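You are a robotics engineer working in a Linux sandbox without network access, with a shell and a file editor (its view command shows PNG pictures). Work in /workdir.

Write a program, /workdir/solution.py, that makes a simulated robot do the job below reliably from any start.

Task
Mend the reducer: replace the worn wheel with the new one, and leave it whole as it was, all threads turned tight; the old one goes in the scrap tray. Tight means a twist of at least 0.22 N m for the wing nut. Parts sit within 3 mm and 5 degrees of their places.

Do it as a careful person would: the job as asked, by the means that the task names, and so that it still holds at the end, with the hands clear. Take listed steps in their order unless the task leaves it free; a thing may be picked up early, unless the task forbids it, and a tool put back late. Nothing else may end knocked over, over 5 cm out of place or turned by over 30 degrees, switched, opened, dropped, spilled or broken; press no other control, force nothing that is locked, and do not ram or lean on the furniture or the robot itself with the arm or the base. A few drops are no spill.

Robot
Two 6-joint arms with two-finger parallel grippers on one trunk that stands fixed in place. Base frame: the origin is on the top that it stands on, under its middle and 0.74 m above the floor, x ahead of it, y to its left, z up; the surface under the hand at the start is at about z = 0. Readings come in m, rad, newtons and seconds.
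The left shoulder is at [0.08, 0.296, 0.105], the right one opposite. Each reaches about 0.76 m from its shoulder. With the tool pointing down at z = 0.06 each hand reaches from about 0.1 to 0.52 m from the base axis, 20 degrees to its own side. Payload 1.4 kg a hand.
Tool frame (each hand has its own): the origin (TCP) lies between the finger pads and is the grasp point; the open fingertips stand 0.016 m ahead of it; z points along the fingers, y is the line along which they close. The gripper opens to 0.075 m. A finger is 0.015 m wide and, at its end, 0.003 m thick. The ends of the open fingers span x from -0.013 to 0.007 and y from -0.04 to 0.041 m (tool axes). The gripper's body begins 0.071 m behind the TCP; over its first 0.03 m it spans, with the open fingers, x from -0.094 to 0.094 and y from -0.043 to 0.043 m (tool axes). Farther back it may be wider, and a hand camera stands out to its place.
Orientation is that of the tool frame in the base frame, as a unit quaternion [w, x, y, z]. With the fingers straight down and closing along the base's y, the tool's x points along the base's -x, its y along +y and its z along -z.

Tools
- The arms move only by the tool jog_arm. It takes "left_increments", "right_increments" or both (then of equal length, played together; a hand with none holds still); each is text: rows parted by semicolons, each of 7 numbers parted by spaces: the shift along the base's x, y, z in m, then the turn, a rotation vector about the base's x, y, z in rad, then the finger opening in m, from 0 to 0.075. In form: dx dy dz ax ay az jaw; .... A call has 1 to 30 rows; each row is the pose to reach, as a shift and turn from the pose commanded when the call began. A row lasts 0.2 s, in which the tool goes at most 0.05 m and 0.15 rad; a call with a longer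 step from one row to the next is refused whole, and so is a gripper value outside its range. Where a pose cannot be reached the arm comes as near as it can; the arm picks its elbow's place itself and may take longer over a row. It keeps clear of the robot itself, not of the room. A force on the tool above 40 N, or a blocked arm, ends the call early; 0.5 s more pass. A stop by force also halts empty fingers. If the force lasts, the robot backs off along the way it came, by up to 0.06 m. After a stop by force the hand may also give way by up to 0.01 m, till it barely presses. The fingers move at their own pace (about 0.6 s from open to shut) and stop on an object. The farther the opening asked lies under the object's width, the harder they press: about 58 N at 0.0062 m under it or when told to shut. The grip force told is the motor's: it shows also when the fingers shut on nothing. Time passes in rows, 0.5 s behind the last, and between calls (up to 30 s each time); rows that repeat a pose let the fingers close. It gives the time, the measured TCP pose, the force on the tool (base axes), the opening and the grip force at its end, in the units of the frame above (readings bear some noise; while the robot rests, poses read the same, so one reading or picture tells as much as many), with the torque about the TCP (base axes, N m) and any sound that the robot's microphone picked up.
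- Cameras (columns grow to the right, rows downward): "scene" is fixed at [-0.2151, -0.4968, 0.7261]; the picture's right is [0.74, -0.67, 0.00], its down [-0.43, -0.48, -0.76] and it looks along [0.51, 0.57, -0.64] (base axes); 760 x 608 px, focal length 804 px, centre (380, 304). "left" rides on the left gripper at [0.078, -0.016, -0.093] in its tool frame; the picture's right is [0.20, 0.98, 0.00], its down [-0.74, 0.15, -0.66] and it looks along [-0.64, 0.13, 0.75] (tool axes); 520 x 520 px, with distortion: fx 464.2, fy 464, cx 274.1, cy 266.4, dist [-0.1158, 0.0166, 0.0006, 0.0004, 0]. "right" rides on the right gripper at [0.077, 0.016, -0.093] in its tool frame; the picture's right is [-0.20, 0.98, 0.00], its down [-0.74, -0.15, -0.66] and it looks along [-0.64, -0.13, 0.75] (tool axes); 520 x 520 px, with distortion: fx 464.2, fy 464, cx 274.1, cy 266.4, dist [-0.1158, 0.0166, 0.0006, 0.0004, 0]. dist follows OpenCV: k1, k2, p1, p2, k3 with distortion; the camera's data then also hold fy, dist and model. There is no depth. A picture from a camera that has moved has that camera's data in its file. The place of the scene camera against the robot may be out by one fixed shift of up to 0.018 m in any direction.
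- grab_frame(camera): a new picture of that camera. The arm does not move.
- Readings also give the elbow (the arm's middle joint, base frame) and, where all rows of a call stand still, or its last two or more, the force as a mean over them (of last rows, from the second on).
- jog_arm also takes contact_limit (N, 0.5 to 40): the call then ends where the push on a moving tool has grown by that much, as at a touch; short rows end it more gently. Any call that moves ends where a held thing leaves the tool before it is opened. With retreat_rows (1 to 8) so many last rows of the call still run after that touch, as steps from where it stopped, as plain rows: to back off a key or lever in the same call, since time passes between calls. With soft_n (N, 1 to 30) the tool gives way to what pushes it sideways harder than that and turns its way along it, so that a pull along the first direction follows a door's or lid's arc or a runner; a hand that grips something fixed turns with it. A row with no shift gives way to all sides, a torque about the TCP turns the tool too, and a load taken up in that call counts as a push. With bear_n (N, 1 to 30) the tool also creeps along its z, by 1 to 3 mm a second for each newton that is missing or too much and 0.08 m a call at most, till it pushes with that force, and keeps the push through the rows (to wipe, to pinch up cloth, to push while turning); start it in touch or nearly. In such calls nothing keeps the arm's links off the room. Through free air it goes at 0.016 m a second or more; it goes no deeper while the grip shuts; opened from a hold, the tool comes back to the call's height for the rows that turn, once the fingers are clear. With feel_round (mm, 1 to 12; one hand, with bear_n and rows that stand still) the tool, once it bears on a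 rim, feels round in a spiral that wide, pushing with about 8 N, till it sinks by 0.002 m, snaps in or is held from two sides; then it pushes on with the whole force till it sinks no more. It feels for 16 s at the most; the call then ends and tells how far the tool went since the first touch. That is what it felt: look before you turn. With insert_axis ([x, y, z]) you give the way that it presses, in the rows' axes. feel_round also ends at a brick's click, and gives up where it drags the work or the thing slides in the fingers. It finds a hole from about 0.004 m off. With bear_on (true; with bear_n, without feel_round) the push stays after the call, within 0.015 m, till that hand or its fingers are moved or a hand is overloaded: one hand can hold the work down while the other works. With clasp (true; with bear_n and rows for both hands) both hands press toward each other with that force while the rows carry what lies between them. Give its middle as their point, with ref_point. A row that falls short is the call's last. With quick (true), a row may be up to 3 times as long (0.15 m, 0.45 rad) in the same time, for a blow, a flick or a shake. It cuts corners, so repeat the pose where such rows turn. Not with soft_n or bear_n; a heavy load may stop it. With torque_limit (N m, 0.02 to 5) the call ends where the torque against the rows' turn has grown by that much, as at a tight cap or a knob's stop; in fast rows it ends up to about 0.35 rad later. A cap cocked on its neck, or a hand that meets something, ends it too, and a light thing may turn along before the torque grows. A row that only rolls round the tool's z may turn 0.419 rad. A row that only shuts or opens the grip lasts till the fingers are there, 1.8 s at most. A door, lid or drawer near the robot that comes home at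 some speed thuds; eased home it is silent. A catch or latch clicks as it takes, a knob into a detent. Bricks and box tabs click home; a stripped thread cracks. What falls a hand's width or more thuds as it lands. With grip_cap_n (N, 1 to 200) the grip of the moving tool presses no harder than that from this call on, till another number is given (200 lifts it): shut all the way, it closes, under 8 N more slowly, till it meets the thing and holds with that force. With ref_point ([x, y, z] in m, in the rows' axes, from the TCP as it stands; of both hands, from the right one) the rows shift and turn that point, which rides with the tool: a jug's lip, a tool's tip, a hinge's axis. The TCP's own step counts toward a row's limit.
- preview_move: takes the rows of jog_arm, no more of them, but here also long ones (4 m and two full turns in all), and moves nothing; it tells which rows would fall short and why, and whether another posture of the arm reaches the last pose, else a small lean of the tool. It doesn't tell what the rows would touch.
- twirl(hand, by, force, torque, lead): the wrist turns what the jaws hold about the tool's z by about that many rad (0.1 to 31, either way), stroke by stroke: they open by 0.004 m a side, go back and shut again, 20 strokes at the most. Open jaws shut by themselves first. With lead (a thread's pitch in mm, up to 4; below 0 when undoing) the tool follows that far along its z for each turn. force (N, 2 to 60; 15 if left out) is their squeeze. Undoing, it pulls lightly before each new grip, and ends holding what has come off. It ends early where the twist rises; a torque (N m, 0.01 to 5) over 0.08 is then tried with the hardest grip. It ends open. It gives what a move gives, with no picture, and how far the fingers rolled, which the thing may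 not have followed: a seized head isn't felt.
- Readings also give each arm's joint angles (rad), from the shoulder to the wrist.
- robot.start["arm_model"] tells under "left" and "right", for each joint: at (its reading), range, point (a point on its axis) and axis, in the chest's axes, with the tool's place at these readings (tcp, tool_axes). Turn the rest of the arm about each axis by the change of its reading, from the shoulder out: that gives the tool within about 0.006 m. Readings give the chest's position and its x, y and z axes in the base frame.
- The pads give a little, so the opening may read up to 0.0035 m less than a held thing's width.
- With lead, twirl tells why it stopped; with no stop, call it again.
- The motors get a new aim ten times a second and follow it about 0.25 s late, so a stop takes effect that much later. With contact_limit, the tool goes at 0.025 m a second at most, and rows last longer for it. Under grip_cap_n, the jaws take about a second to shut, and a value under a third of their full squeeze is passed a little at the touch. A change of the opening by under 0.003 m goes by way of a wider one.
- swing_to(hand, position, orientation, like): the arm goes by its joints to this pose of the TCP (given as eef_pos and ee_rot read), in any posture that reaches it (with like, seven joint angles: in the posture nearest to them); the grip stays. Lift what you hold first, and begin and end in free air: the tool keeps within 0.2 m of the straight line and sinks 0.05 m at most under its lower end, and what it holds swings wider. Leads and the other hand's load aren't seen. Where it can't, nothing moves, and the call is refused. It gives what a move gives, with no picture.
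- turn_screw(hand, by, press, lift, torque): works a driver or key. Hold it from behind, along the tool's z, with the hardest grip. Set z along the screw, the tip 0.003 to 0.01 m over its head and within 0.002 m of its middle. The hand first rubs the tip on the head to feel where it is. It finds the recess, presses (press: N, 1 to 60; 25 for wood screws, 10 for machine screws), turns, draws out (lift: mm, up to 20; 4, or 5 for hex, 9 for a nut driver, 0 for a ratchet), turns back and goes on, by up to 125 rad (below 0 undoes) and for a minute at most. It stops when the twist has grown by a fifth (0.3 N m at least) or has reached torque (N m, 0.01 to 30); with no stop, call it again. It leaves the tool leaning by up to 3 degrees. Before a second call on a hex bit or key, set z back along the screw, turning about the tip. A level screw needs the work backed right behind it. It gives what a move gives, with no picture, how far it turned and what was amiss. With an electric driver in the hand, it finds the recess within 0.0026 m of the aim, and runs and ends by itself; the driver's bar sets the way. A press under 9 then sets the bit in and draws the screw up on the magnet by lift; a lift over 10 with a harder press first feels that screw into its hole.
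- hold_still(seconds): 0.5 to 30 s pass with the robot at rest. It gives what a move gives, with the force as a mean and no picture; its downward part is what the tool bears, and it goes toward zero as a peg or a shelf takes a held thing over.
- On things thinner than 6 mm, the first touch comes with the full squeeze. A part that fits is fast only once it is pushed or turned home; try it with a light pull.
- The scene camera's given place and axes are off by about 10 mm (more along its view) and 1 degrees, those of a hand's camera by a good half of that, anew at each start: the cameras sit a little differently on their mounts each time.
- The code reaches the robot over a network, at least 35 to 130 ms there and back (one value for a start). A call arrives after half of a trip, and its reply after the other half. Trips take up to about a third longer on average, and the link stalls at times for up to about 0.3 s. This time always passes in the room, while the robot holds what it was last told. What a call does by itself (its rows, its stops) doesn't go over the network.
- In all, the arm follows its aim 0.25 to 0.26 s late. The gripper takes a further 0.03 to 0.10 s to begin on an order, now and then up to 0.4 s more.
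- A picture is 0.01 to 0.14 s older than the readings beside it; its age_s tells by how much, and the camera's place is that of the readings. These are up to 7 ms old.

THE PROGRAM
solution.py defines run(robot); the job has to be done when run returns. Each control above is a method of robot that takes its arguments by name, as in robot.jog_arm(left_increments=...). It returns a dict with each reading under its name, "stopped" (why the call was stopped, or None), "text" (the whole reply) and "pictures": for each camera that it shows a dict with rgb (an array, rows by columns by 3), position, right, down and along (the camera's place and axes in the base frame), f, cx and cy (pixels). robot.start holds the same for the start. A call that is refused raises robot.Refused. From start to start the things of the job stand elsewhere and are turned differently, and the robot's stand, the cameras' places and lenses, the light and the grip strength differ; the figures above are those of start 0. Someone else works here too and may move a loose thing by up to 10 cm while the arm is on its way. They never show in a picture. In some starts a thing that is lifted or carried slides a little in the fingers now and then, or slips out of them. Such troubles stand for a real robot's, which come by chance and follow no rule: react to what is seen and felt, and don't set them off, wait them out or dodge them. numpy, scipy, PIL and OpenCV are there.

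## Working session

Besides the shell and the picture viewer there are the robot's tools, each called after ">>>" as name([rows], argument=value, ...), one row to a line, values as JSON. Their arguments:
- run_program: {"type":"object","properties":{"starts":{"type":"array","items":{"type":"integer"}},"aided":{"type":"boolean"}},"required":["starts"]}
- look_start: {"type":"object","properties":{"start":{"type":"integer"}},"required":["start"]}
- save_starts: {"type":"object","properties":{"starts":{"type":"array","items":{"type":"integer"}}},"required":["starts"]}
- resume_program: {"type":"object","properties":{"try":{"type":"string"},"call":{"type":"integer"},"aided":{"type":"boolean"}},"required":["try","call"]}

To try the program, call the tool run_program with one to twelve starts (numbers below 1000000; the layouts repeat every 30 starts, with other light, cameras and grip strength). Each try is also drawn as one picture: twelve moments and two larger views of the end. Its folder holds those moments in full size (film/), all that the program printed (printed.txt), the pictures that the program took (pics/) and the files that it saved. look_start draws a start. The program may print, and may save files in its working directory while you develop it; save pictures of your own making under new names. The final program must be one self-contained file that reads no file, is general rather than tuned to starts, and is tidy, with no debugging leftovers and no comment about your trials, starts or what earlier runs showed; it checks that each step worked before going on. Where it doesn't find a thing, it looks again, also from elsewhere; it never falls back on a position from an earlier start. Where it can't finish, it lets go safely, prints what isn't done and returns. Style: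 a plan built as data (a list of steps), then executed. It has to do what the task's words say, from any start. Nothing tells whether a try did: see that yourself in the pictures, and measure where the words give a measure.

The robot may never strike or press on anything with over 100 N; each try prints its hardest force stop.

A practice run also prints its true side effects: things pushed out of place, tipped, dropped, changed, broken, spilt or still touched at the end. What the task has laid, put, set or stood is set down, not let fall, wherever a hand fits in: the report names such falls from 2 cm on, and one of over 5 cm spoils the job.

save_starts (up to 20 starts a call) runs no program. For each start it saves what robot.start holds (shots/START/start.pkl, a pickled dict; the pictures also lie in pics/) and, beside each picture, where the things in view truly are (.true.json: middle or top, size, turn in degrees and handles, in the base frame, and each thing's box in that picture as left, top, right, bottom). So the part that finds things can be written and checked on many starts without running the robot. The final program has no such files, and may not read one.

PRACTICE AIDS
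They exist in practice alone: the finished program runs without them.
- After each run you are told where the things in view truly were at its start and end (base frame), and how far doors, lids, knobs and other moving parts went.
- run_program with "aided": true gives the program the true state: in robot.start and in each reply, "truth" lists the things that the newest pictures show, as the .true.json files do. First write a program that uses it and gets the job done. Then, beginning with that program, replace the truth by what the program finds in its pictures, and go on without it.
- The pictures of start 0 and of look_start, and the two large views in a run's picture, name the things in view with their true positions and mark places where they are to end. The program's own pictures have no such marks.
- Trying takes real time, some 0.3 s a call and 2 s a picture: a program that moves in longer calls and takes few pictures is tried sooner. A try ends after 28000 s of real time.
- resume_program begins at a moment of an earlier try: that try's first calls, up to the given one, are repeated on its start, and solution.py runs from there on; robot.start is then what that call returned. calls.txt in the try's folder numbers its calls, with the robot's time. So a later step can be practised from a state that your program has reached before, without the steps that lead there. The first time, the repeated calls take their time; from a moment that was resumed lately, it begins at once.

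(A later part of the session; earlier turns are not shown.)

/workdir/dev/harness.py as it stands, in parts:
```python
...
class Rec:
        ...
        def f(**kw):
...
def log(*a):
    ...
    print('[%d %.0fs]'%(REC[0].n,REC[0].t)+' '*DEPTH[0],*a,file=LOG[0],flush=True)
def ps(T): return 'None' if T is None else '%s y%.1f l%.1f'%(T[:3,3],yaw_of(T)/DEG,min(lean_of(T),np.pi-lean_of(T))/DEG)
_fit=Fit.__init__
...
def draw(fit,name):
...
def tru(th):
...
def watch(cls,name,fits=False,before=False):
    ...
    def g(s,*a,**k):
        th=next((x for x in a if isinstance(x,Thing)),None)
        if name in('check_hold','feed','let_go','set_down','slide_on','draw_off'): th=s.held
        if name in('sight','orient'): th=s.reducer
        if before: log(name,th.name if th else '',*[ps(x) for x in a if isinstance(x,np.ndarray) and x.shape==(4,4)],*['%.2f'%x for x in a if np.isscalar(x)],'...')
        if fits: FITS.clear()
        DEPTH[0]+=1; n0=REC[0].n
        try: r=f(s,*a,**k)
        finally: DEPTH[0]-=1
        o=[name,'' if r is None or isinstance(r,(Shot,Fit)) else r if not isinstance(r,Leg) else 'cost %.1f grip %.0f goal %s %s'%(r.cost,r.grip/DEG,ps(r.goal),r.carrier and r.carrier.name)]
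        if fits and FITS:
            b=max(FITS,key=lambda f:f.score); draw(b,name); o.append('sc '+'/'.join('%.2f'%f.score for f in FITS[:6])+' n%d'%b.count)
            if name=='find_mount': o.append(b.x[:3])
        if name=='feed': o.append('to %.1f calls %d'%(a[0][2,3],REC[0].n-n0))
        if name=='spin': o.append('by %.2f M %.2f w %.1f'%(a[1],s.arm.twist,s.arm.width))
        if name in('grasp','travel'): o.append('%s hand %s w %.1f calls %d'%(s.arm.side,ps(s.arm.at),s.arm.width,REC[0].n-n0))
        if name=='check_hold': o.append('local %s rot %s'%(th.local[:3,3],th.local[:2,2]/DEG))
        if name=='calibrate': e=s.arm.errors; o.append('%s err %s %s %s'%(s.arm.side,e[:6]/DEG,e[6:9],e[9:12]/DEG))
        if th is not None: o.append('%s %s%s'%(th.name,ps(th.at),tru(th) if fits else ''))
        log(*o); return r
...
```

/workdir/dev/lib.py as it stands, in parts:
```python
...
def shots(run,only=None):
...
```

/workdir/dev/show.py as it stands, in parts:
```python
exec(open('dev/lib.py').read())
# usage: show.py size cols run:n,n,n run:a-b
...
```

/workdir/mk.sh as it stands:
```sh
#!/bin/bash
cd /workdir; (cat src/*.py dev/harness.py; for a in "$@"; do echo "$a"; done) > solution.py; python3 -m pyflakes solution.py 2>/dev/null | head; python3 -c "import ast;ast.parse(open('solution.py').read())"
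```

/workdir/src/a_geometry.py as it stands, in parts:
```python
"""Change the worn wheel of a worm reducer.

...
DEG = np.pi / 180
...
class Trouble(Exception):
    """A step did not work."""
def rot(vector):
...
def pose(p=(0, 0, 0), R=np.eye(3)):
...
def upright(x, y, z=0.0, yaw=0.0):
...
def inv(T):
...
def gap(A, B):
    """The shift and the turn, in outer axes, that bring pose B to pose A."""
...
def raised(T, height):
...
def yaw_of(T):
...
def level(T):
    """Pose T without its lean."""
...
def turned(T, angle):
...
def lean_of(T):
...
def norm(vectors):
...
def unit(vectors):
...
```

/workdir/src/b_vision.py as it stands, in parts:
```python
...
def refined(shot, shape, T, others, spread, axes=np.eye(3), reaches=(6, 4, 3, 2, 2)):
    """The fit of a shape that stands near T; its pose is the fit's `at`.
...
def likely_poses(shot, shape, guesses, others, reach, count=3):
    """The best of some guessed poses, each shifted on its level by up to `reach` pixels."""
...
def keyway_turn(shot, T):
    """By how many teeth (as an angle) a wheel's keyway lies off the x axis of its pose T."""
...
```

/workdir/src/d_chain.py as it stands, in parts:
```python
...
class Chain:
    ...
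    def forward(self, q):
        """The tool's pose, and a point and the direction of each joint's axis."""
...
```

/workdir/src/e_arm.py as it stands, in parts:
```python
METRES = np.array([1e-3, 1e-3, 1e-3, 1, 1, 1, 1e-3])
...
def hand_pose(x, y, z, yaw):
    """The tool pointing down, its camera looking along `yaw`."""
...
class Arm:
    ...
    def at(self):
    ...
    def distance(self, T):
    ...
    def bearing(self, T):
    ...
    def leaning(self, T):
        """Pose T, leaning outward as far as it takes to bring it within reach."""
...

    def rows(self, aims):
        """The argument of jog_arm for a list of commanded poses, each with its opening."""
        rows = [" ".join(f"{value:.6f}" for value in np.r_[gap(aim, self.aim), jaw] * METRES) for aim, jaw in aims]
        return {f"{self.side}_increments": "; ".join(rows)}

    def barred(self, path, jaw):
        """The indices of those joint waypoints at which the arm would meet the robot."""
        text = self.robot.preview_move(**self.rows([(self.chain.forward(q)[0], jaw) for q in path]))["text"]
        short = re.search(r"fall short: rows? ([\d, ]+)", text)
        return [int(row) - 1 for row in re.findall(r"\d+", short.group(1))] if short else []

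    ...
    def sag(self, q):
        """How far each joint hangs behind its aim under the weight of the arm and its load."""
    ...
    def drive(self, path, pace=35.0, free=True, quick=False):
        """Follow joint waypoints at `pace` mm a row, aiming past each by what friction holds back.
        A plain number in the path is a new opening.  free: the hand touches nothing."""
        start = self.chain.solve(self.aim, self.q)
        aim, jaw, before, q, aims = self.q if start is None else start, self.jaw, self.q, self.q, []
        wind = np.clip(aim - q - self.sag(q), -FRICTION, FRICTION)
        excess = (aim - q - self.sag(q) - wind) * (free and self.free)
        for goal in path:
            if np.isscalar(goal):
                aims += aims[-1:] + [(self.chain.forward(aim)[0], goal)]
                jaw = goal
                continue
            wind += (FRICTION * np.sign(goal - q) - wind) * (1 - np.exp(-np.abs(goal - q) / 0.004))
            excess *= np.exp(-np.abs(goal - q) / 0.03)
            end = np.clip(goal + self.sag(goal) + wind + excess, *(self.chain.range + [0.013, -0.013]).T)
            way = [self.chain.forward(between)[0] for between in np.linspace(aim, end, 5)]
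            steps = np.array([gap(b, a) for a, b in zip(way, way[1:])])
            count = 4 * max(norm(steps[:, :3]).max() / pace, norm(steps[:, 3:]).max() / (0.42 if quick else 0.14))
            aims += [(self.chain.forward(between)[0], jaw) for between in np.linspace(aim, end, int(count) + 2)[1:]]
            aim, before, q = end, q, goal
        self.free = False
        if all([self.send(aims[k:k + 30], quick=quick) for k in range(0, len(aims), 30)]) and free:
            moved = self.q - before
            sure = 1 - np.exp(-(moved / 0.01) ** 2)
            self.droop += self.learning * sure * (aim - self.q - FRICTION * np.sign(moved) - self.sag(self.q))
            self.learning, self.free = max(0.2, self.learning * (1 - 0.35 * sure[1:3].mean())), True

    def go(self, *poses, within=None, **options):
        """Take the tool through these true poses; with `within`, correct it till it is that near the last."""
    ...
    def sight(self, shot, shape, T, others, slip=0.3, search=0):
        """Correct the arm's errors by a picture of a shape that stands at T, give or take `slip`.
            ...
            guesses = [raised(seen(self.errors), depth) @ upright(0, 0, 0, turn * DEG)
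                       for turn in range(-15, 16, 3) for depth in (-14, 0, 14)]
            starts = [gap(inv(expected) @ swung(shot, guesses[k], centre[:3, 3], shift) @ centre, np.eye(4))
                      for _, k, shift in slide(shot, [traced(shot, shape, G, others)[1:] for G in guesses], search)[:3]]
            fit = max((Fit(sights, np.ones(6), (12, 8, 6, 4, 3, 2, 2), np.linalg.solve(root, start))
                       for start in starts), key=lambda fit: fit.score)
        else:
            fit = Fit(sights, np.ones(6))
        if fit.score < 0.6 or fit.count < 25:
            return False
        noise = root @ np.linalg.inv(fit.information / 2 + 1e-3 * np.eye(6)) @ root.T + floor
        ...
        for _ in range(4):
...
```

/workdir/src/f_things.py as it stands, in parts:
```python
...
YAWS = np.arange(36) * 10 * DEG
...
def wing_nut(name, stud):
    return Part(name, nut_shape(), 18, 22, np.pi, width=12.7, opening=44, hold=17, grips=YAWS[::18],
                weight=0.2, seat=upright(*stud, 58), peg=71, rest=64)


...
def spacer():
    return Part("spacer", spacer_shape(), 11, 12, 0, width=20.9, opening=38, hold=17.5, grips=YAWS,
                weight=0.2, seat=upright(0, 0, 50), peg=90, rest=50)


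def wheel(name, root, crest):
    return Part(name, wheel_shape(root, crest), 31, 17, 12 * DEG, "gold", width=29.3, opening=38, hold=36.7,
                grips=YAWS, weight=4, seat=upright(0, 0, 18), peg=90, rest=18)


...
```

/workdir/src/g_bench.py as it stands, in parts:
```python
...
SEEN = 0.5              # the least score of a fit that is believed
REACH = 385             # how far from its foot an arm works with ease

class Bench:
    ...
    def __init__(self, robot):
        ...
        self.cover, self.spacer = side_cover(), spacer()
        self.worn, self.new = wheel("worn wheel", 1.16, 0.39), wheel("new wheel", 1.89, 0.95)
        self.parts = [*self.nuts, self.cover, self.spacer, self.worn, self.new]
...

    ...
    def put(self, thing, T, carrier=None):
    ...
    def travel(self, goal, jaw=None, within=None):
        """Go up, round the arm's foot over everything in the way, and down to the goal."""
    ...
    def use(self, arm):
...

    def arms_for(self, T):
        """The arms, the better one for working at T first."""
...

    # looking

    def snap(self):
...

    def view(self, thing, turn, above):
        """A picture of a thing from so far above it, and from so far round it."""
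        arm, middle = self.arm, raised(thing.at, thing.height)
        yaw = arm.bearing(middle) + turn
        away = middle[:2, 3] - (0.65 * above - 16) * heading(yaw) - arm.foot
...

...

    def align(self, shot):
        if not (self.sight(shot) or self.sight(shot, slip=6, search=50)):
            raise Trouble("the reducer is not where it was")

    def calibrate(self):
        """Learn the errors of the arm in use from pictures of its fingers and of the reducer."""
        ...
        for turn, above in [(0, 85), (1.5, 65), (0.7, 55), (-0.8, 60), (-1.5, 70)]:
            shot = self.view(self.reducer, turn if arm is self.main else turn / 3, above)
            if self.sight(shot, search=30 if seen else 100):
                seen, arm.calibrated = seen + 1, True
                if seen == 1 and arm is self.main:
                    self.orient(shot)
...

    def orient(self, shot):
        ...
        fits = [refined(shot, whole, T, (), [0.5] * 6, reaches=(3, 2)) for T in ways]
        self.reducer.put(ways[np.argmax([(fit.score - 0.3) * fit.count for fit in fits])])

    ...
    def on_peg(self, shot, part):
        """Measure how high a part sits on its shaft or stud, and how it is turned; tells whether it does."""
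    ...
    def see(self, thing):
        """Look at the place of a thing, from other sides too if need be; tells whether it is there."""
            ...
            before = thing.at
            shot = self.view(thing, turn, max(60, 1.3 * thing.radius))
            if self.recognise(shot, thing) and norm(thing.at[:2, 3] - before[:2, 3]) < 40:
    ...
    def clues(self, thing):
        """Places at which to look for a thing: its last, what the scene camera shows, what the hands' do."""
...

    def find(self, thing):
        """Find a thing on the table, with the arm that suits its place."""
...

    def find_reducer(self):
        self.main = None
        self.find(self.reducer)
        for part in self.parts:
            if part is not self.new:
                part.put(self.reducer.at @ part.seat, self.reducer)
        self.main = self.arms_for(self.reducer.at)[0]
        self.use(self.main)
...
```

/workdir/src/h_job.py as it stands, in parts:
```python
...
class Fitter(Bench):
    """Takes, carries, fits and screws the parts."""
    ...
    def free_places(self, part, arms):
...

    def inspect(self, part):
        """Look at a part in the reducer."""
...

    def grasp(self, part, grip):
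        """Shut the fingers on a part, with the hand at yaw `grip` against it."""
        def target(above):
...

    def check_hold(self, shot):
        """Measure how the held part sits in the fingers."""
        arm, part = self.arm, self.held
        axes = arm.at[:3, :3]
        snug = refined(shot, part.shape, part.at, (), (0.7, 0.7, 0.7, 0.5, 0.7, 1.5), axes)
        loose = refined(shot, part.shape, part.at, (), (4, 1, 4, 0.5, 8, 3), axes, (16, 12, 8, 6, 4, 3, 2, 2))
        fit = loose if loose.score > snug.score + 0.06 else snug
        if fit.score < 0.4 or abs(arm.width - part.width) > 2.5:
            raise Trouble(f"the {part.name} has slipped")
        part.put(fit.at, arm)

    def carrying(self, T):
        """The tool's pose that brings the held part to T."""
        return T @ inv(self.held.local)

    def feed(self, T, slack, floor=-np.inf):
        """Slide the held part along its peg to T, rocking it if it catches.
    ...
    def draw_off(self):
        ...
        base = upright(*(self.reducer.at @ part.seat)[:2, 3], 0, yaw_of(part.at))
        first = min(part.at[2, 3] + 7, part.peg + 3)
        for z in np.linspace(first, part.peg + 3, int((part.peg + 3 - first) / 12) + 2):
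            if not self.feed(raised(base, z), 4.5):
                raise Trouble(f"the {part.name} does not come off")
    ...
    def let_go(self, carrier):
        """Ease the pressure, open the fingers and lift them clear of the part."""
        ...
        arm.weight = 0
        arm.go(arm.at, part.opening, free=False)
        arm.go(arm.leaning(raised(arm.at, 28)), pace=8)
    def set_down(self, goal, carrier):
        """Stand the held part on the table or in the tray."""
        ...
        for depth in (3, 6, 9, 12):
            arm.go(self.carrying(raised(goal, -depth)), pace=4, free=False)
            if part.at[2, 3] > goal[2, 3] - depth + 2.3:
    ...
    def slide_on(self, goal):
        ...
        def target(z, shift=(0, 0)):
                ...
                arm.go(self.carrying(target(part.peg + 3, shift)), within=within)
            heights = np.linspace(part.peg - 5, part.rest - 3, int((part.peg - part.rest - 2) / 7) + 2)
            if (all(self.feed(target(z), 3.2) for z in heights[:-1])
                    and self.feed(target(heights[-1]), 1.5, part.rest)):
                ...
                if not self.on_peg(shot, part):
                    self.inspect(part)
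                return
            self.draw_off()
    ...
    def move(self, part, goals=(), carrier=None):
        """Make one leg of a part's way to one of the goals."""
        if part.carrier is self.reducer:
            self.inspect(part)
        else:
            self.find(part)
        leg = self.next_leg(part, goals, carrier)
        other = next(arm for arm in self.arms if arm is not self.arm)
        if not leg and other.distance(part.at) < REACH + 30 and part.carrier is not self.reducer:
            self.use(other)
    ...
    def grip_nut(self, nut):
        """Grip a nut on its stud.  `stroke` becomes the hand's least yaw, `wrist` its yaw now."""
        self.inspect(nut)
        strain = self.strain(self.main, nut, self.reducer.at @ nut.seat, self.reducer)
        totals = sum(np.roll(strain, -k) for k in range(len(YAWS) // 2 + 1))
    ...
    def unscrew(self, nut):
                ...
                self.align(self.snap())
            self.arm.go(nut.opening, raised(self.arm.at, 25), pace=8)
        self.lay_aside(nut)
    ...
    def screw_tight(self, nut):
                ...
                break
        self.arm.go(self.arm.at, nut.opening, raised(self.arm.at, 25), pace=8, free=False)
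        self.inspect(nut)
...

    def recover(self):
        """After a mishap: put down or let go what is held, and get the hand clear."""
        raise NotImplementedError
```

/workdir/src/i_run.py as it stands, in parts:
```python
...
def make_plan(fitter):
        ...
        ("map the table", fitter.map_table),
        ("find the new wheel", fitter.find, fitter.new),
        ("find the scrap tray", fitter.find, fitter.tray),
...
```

View /workdir/pics/a.png

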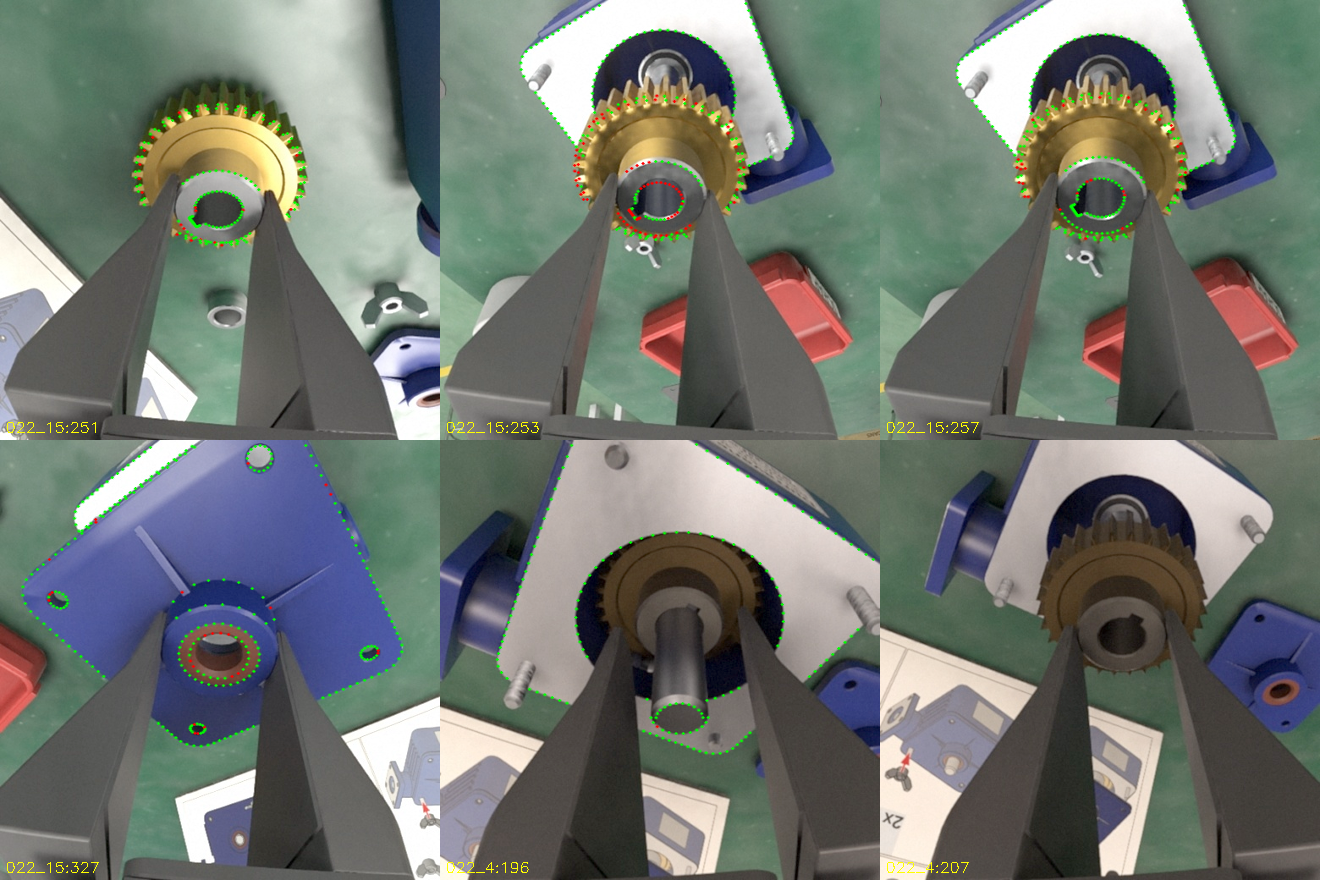

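```bash
cd /workdir && cat > dev/ed.py <<'E'
def sub(p,a,b,n=1):
    p='/workdir/'+p; s=open(p).read()
    assert s.count(a)>=1 and (n==0 or s.count(a)==n),(p,s.count(a),a[:60])
    open(p,'w').write(s.replace(a,b))
def between(p,a,b,new):
    p='/workdir/'+p; s=open(p).read(); i=s.index(a); j=s.index(b,i+1) if b else len(s)
    open(p,'w').write(s[:i]+new+s[j:])
A,B,C,D,E,F,G,H,I=['src/'+x for x in 'a_geometry.py b_vision.py c_shapes.py d_chain.py e_arm.py f_things.py g_bench.py h_job.py i_run.py'.split()]
E
python3 - <<'EOF'
exec(open('/workdir/dev/ed.py').read())
between(E,'    def rows(','    def barred','''    def rows(self, aims):
        """The argument of jog_arm for a list of commanded poses, each with its opening."""
        rows, turn = [], np.zeros(3)
        for aim, jaw in aims:
            step = gap(aim, self.aim)
            turn = min(step[3:], step[3:] - 2 * np.pi * unit(step[3:]), key=lambda way: norm(way - turn))
            rows.append(" ".join(f"{value:.6f}" for value in np.r_[step[:3], turn, jaw] * METRES))
        return {f"{self.side}_increments": "; ".join(rows)}

''')
sub(E,'''                aims += aims[-1:] + [(self.chain.forward(aim)[0], goal)]
''','''                if not aims:
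                    aim, wind = q + self.sag(q), np.zeros(6)
                aims += [(self.chain.forward(aim)[0], opening) for opening in (jaw, goal)]
''')
sub(E,'''        A plain number in the path is a new opening.  free: the hand touches nothing."""''','''        A plain number is a new opening; at the path's start it also eases the arm's pressure.
        free: the hand touches nothing."""''')
sub(E,"        if fit.score < 0.6 or fit.count < 25:","        if fit.score < 0.6 or fit.count < (60 if search else 12):")
sub(F,"hold=17, grips","hold=16.3, grips"); sub(F,"hold=17.5","hold=16.3"); sub(F,"hold=36.7","hold=33.5"); sub(F,"hold=28","hold=26.5")
sub(F,"opening=38, hold=33.5","opening=37, hold=33.5")

between(G,'    def align(','    def calibrate','''    def align(self, shot):
        if not (self.sight(shot) or self.held is self.cover or self.sight(shot, slip=6, search=50)):
            raise Trouble("the reducer is not where it was")

''')
sub(G,"                if seen == 1 and arm is self.main:","                if arm is self.main:")
sub(G,"        self.reducer.put(ways[np.argmax([(fit.score - 0.3) * fit.count for fit in fits])])","""        merits = [(fit.score - 0.4) * fit.count - (10 if k else 0) for k, fit in enumerate(fits)]
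        self.reducer.put(ways[np.argmax(merits)])""")
between(G,'    def arms_for(','    # looking','''    def arm_for(self, T, favourite):
        """The arm for working at T: the favourite if it reaches, else the nearer one."""
        if favourite and favourite.distance(T) < REACH:
            return favourite
        return min(self.arms, key=lambda arm: arm.distance(T))

''')
sub(G,"REACH = 385 ","REACH = 405 ")
between(G,'    def find(self','    def find_reducer','''    def find(self, thing, favourite=None):
        """Find a thing on the table, with the favourite arm if it reaches; tells whether it was found."""
        last, carrier = thing.at, thing.carrier
        for place in self.clues(thing):
            self.put(thing, upright(*place[:2], 0, 0 if last is None else yaw_of(last)))
            self.use(self.arm_for(thing.at, favourite or self.main))
            if self.see(thing):
                return True
        self.put(thing, last, carrier)
        return False

    def inspect(self, part):
        """Look for a part on its shaft or stud; tells whether it is there."""
        self.use(self.main)
        for turn in (0, 0.7, -0.7):
            shot = self.view(raised(self.reducer.at @ part.seat, part.height), turn,
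                             part.peg + 28 - part.seat[2, 3] - part.height)
            if not (self.sight(shot) or self.sight(shot, slip=6, search=50)):
                self.find(self.reducer)
            elif self.on_peg(shot, part):
                return True
        return False

    def locate(self, thing, favourite=None):
        """Find a thing wherever it is, looking first where it was last."""
        mounted = thing.carrier is self.reducer
        if not (mounted and self.inspect(thing) or self.find(thing, favourite)
                or thing in self.parts and thing.local is not None and self.inspect(thing)):
            raise Trouble(f"the {thing.name} is not to be seen")

''')
sub(G,"        self.find(self.reducer)\n        for part","        self.locate(self.reducer)\n        for part")
sub(G,"self.main = self.arms_for(self.reducer.at)[0]","self.main = self.arm_for(self.reducer.at, None)")
between(G,'    def view(','        yaw = arm.bearing(middle)','''    def view(self, middle, turn, above):
        """A picture of a place, from so far round it and with the TCP so far above it."""
        arm = self.arm
''')
sub(G,"self.view(self.reducer, turn if","self.view(raised(self.reducer.at, 58), turn if")
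sub(G,"self.view(thing, turn, max(60","self.view(raised(thing.at, thing.height), turn, max(60")

between(H,'    def inspect(','    def grasp','')
sub(H,"        self.inspect(nut)\n        strain","        self.check_mounted(nut)\n        strain")
sub(H,"        self.inspect(nut)\n        if most","        self.check_mounted(nut)\n        if most")
sub(H,"                    self.inspect(part)\n","                    self.check_mounted(part)\n")
sub(H,"    def grasp(",'''    def check_mounted(self, part):
        if not self.inspect(part):
            raise Trouble(f"the {part.name} is not to be seen in the reducer")

    def grasp(''')
between(H,'    def check_hold(','    def carrying','''    def check_hold(self, shot):
        """Measure how the held part sits in the fingers; it may have slid or tipped."""
        arm, part = self.arm, self.held
        axes, pads = arm.at[:3, :3], arm.at @ pose([0, 0, 8])
        guesses = [pads @ pose([0, 0, slid], rot([0, tipped * DEG, 0])) @ inv(pads) @ part.at
                   for slid in (-3, 0, 3, 6, 9) for tipped in range(-20, 21, 5)]
        snug = refined(shot, part.shape, part.at, (), (0.7, 0.7, 0.7, 0.5, 0.7, 1.5), axes)
        loose = max((refined(shot, part.shape, T, (), (2, 1, 2, 1.5, 4, 3), axes, (6, 4, 3, 3, 2, 2))
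                     for T in likely_poses(shot, part.shape, guesses, (), 24, 4)), key=lambda fit: fit.score)
        fit = loose if loose.score > snug.score + 0.06 else snug
        if fit.score < 0.4 or abs(arm.width - part.width) > 2.5:
            raise Trouble(f"the {part.name} has slipped")
        part.put(fit.at, arm)

''')
sub(H,"part.rest - 3, int((part.peg - part.rest - 2) / 7) + 2)","part.rest - 4, int((part.peg - part.rest - 2) / 7) + 2)")
sub(H,"self.feed(target(z), 3.2)","self.feed(target(z), 4.2)")
sub(H,"self.feed(raised(base, z), 4.5)","self.feed(raised(base, z), 5)")
sub(H,"part.at[2, 3] + 7, part.peg + 3)","part.at[2, 3] + 8, part.peg + 3)")
sub(H,"        arm.go(arm.at, part.opening, free=False)","        arm.go(part.opening, free=False)")
sub(H,"self.arm.go(self.arm.at, nut.opening, raised","self.arm.go(nut.opening, raised")
sub(H,"            arm.go(self.carrying(raised(goal, -depth)), pace","            arm.go(arm.leaning(self.carrying(raised(goal, -depth))), pace")
sub(H,'''        if part.carrier is self.reducer:
            self.inspect(part)
        else:
            self.find(part)
        leg =''','''        self.locate(part, self.arm_for(goals[0], self.main) if goals else None)
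        leg =''')
sub(H,"        else:\n            self.find(part)\n\n    def unscrew","        else:\n            self.locate(part)\n\n    def unscrew")
between(H,'    def recover(',None,'''    def recover(self):
        """After a mishap: put down what is still held, and get the hand clear."""
        arm, part = self.arm, self.held
        if part:
            peg = self.reducer.at @ part.seat
            threaded = norm(part.at[:2, 3] - peg[:2, 3]) < 5 and part.at[2, 3] < part.peg - 2
            if abs(arm.width - part.width) > 4:
                near = norm(part.at[:2, 3] - peg[:2, 3]) < 15
                self.put(part, level(part.at), self.reducer if near else None)
                arm.weight = 0
            elif threaded:
                for z in np.arange(part.at[2, 3] - 4, part.rest - 8, -6):
                    if not self.feed(upright(*peg[:2, 3], z, yaw_of(part.at)), 4.2, part.rest):
                        break
                self.let_go(self.reducer)
            else:
                self.set_down(self.nearest_rest(part), None)
        if arm:
            arm.go(min(max(arm.jaw, arm.width + 8), 75), free=False)
            self.travel(hand_pose(*arm.at[:2, 3], max(arm.at[2, 3], 115), yaw_of(arm.at)))

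    def nearest_rest(self, part):
        """A free place at which the hand can put down the part that it holds."""
        for place in self.free_places(part, [self.arm]):
            strain = self.strain(self.arm, part, place, None)
            if np.isfinite(strain).any():
                return turned(place, YAWS[np.argmin(strain)] + yaw_of(part.at) - yaw_of(self.arm.at))
        raise Trouble(f"there is no room for the {part.name}")


''')
sub(I,"fitter.find, ","fitter.locate, ",2)
open('/workdir/'+I,'a').write('''def attempt(fitter, name, action, *things):
    """Do a step, and after a mishap try it again; tells whether it got done."""
    for mishaps in range(5):
        try:
            if mishaps:
                fitter.recover()
            action(*things)
            return True
        except (Trouble, fitter.robot.Refused) as trouble:
            print(f"{name}: {trouble}")
    return False


''')
sub('dev/harness.py',"def ps(T)","""_tr=Trouble.__init__
def tinit(s,*a): _tr(s,*a); log('!!!! TROUBLE',*a)
Trouble.__init__=tinit
def ps(T)""")
sub('dev/harness.py',"""        try: r=f(s,*a,**k)
        finally: DEPTH[0]-=1""","""        try: r=f(s,*a,**k)
        except Trouble:
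            if fits and FITS: draw(max(FITS,key=lambda f:f.score),name); log(name,'failed','/'.join('%.2f'%f.score for f in FITS),tru(th) if th else '')
            raise
        finally: DEPTH[0]-=1""")
EOF
cat > dev/t_hold.py <<'E'
exec(open('dev/lib.py').read())
from types import SimpleNamespace as NS
import time
for run,n,part in [('022_start15',253,wheel('new wheel',1.89,.95)),('022_start4',207,wheel('worn wheel',1.16,.39))]:
    s=shots(run,[n])[n]; arm=NS(at=s.camera@inv(s.mount),width=s.width); part.put(s.things[part.name],arm)
    t=time.time(); Fitter.check_hold(NS(arm=arm,held=part),s); f=refined(s,part.shape,part.at,(),[.1]*6)
    print(part.local[:3,3],part.local[:2,2]/DEG,part.at[:3,3],yaw_of(part.at)/DEG,lean_of(part.at)/DEG,f.score,keyway_turn(s,part.at)/DEG,[t for t in s.truth if t['name']==part.name],time.time()-t)
E
python3 dev/t_hold.py; ./mk.sh
```

```text
[ 1.14  0.09 39.82] [ 3.6  -0.24] [206.44 148.96  95.37] -179.76510180064773 4.020871245434164 0.818710120422929 0.0 [{'name': 'new wheel', 'centre': [0.221, 0.15, 0.112], 'size': [0.062, 0.062, 0.032], 'yaw': 179.0, 'tilt': 4, 'foot_top_z': [0.093, 0.13]}] 0.08805370330810547
[-1.19  0.04 43.76] [ 0.46 -0.07] [ 217.94 -146.08   85.29] 1.2065056249378454 0.052593910252699896 0.6066659055761118 180.0 [{'name': 'worn wheel', 'centre': [0.22, -0.15, 0.101], 'size': [0.062, 0.062, 0.032], 'yaw': 180.0, 'tilt': 0, 'foot_top_z': [0.085, 0.117]}] 0.08453249931335449
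```

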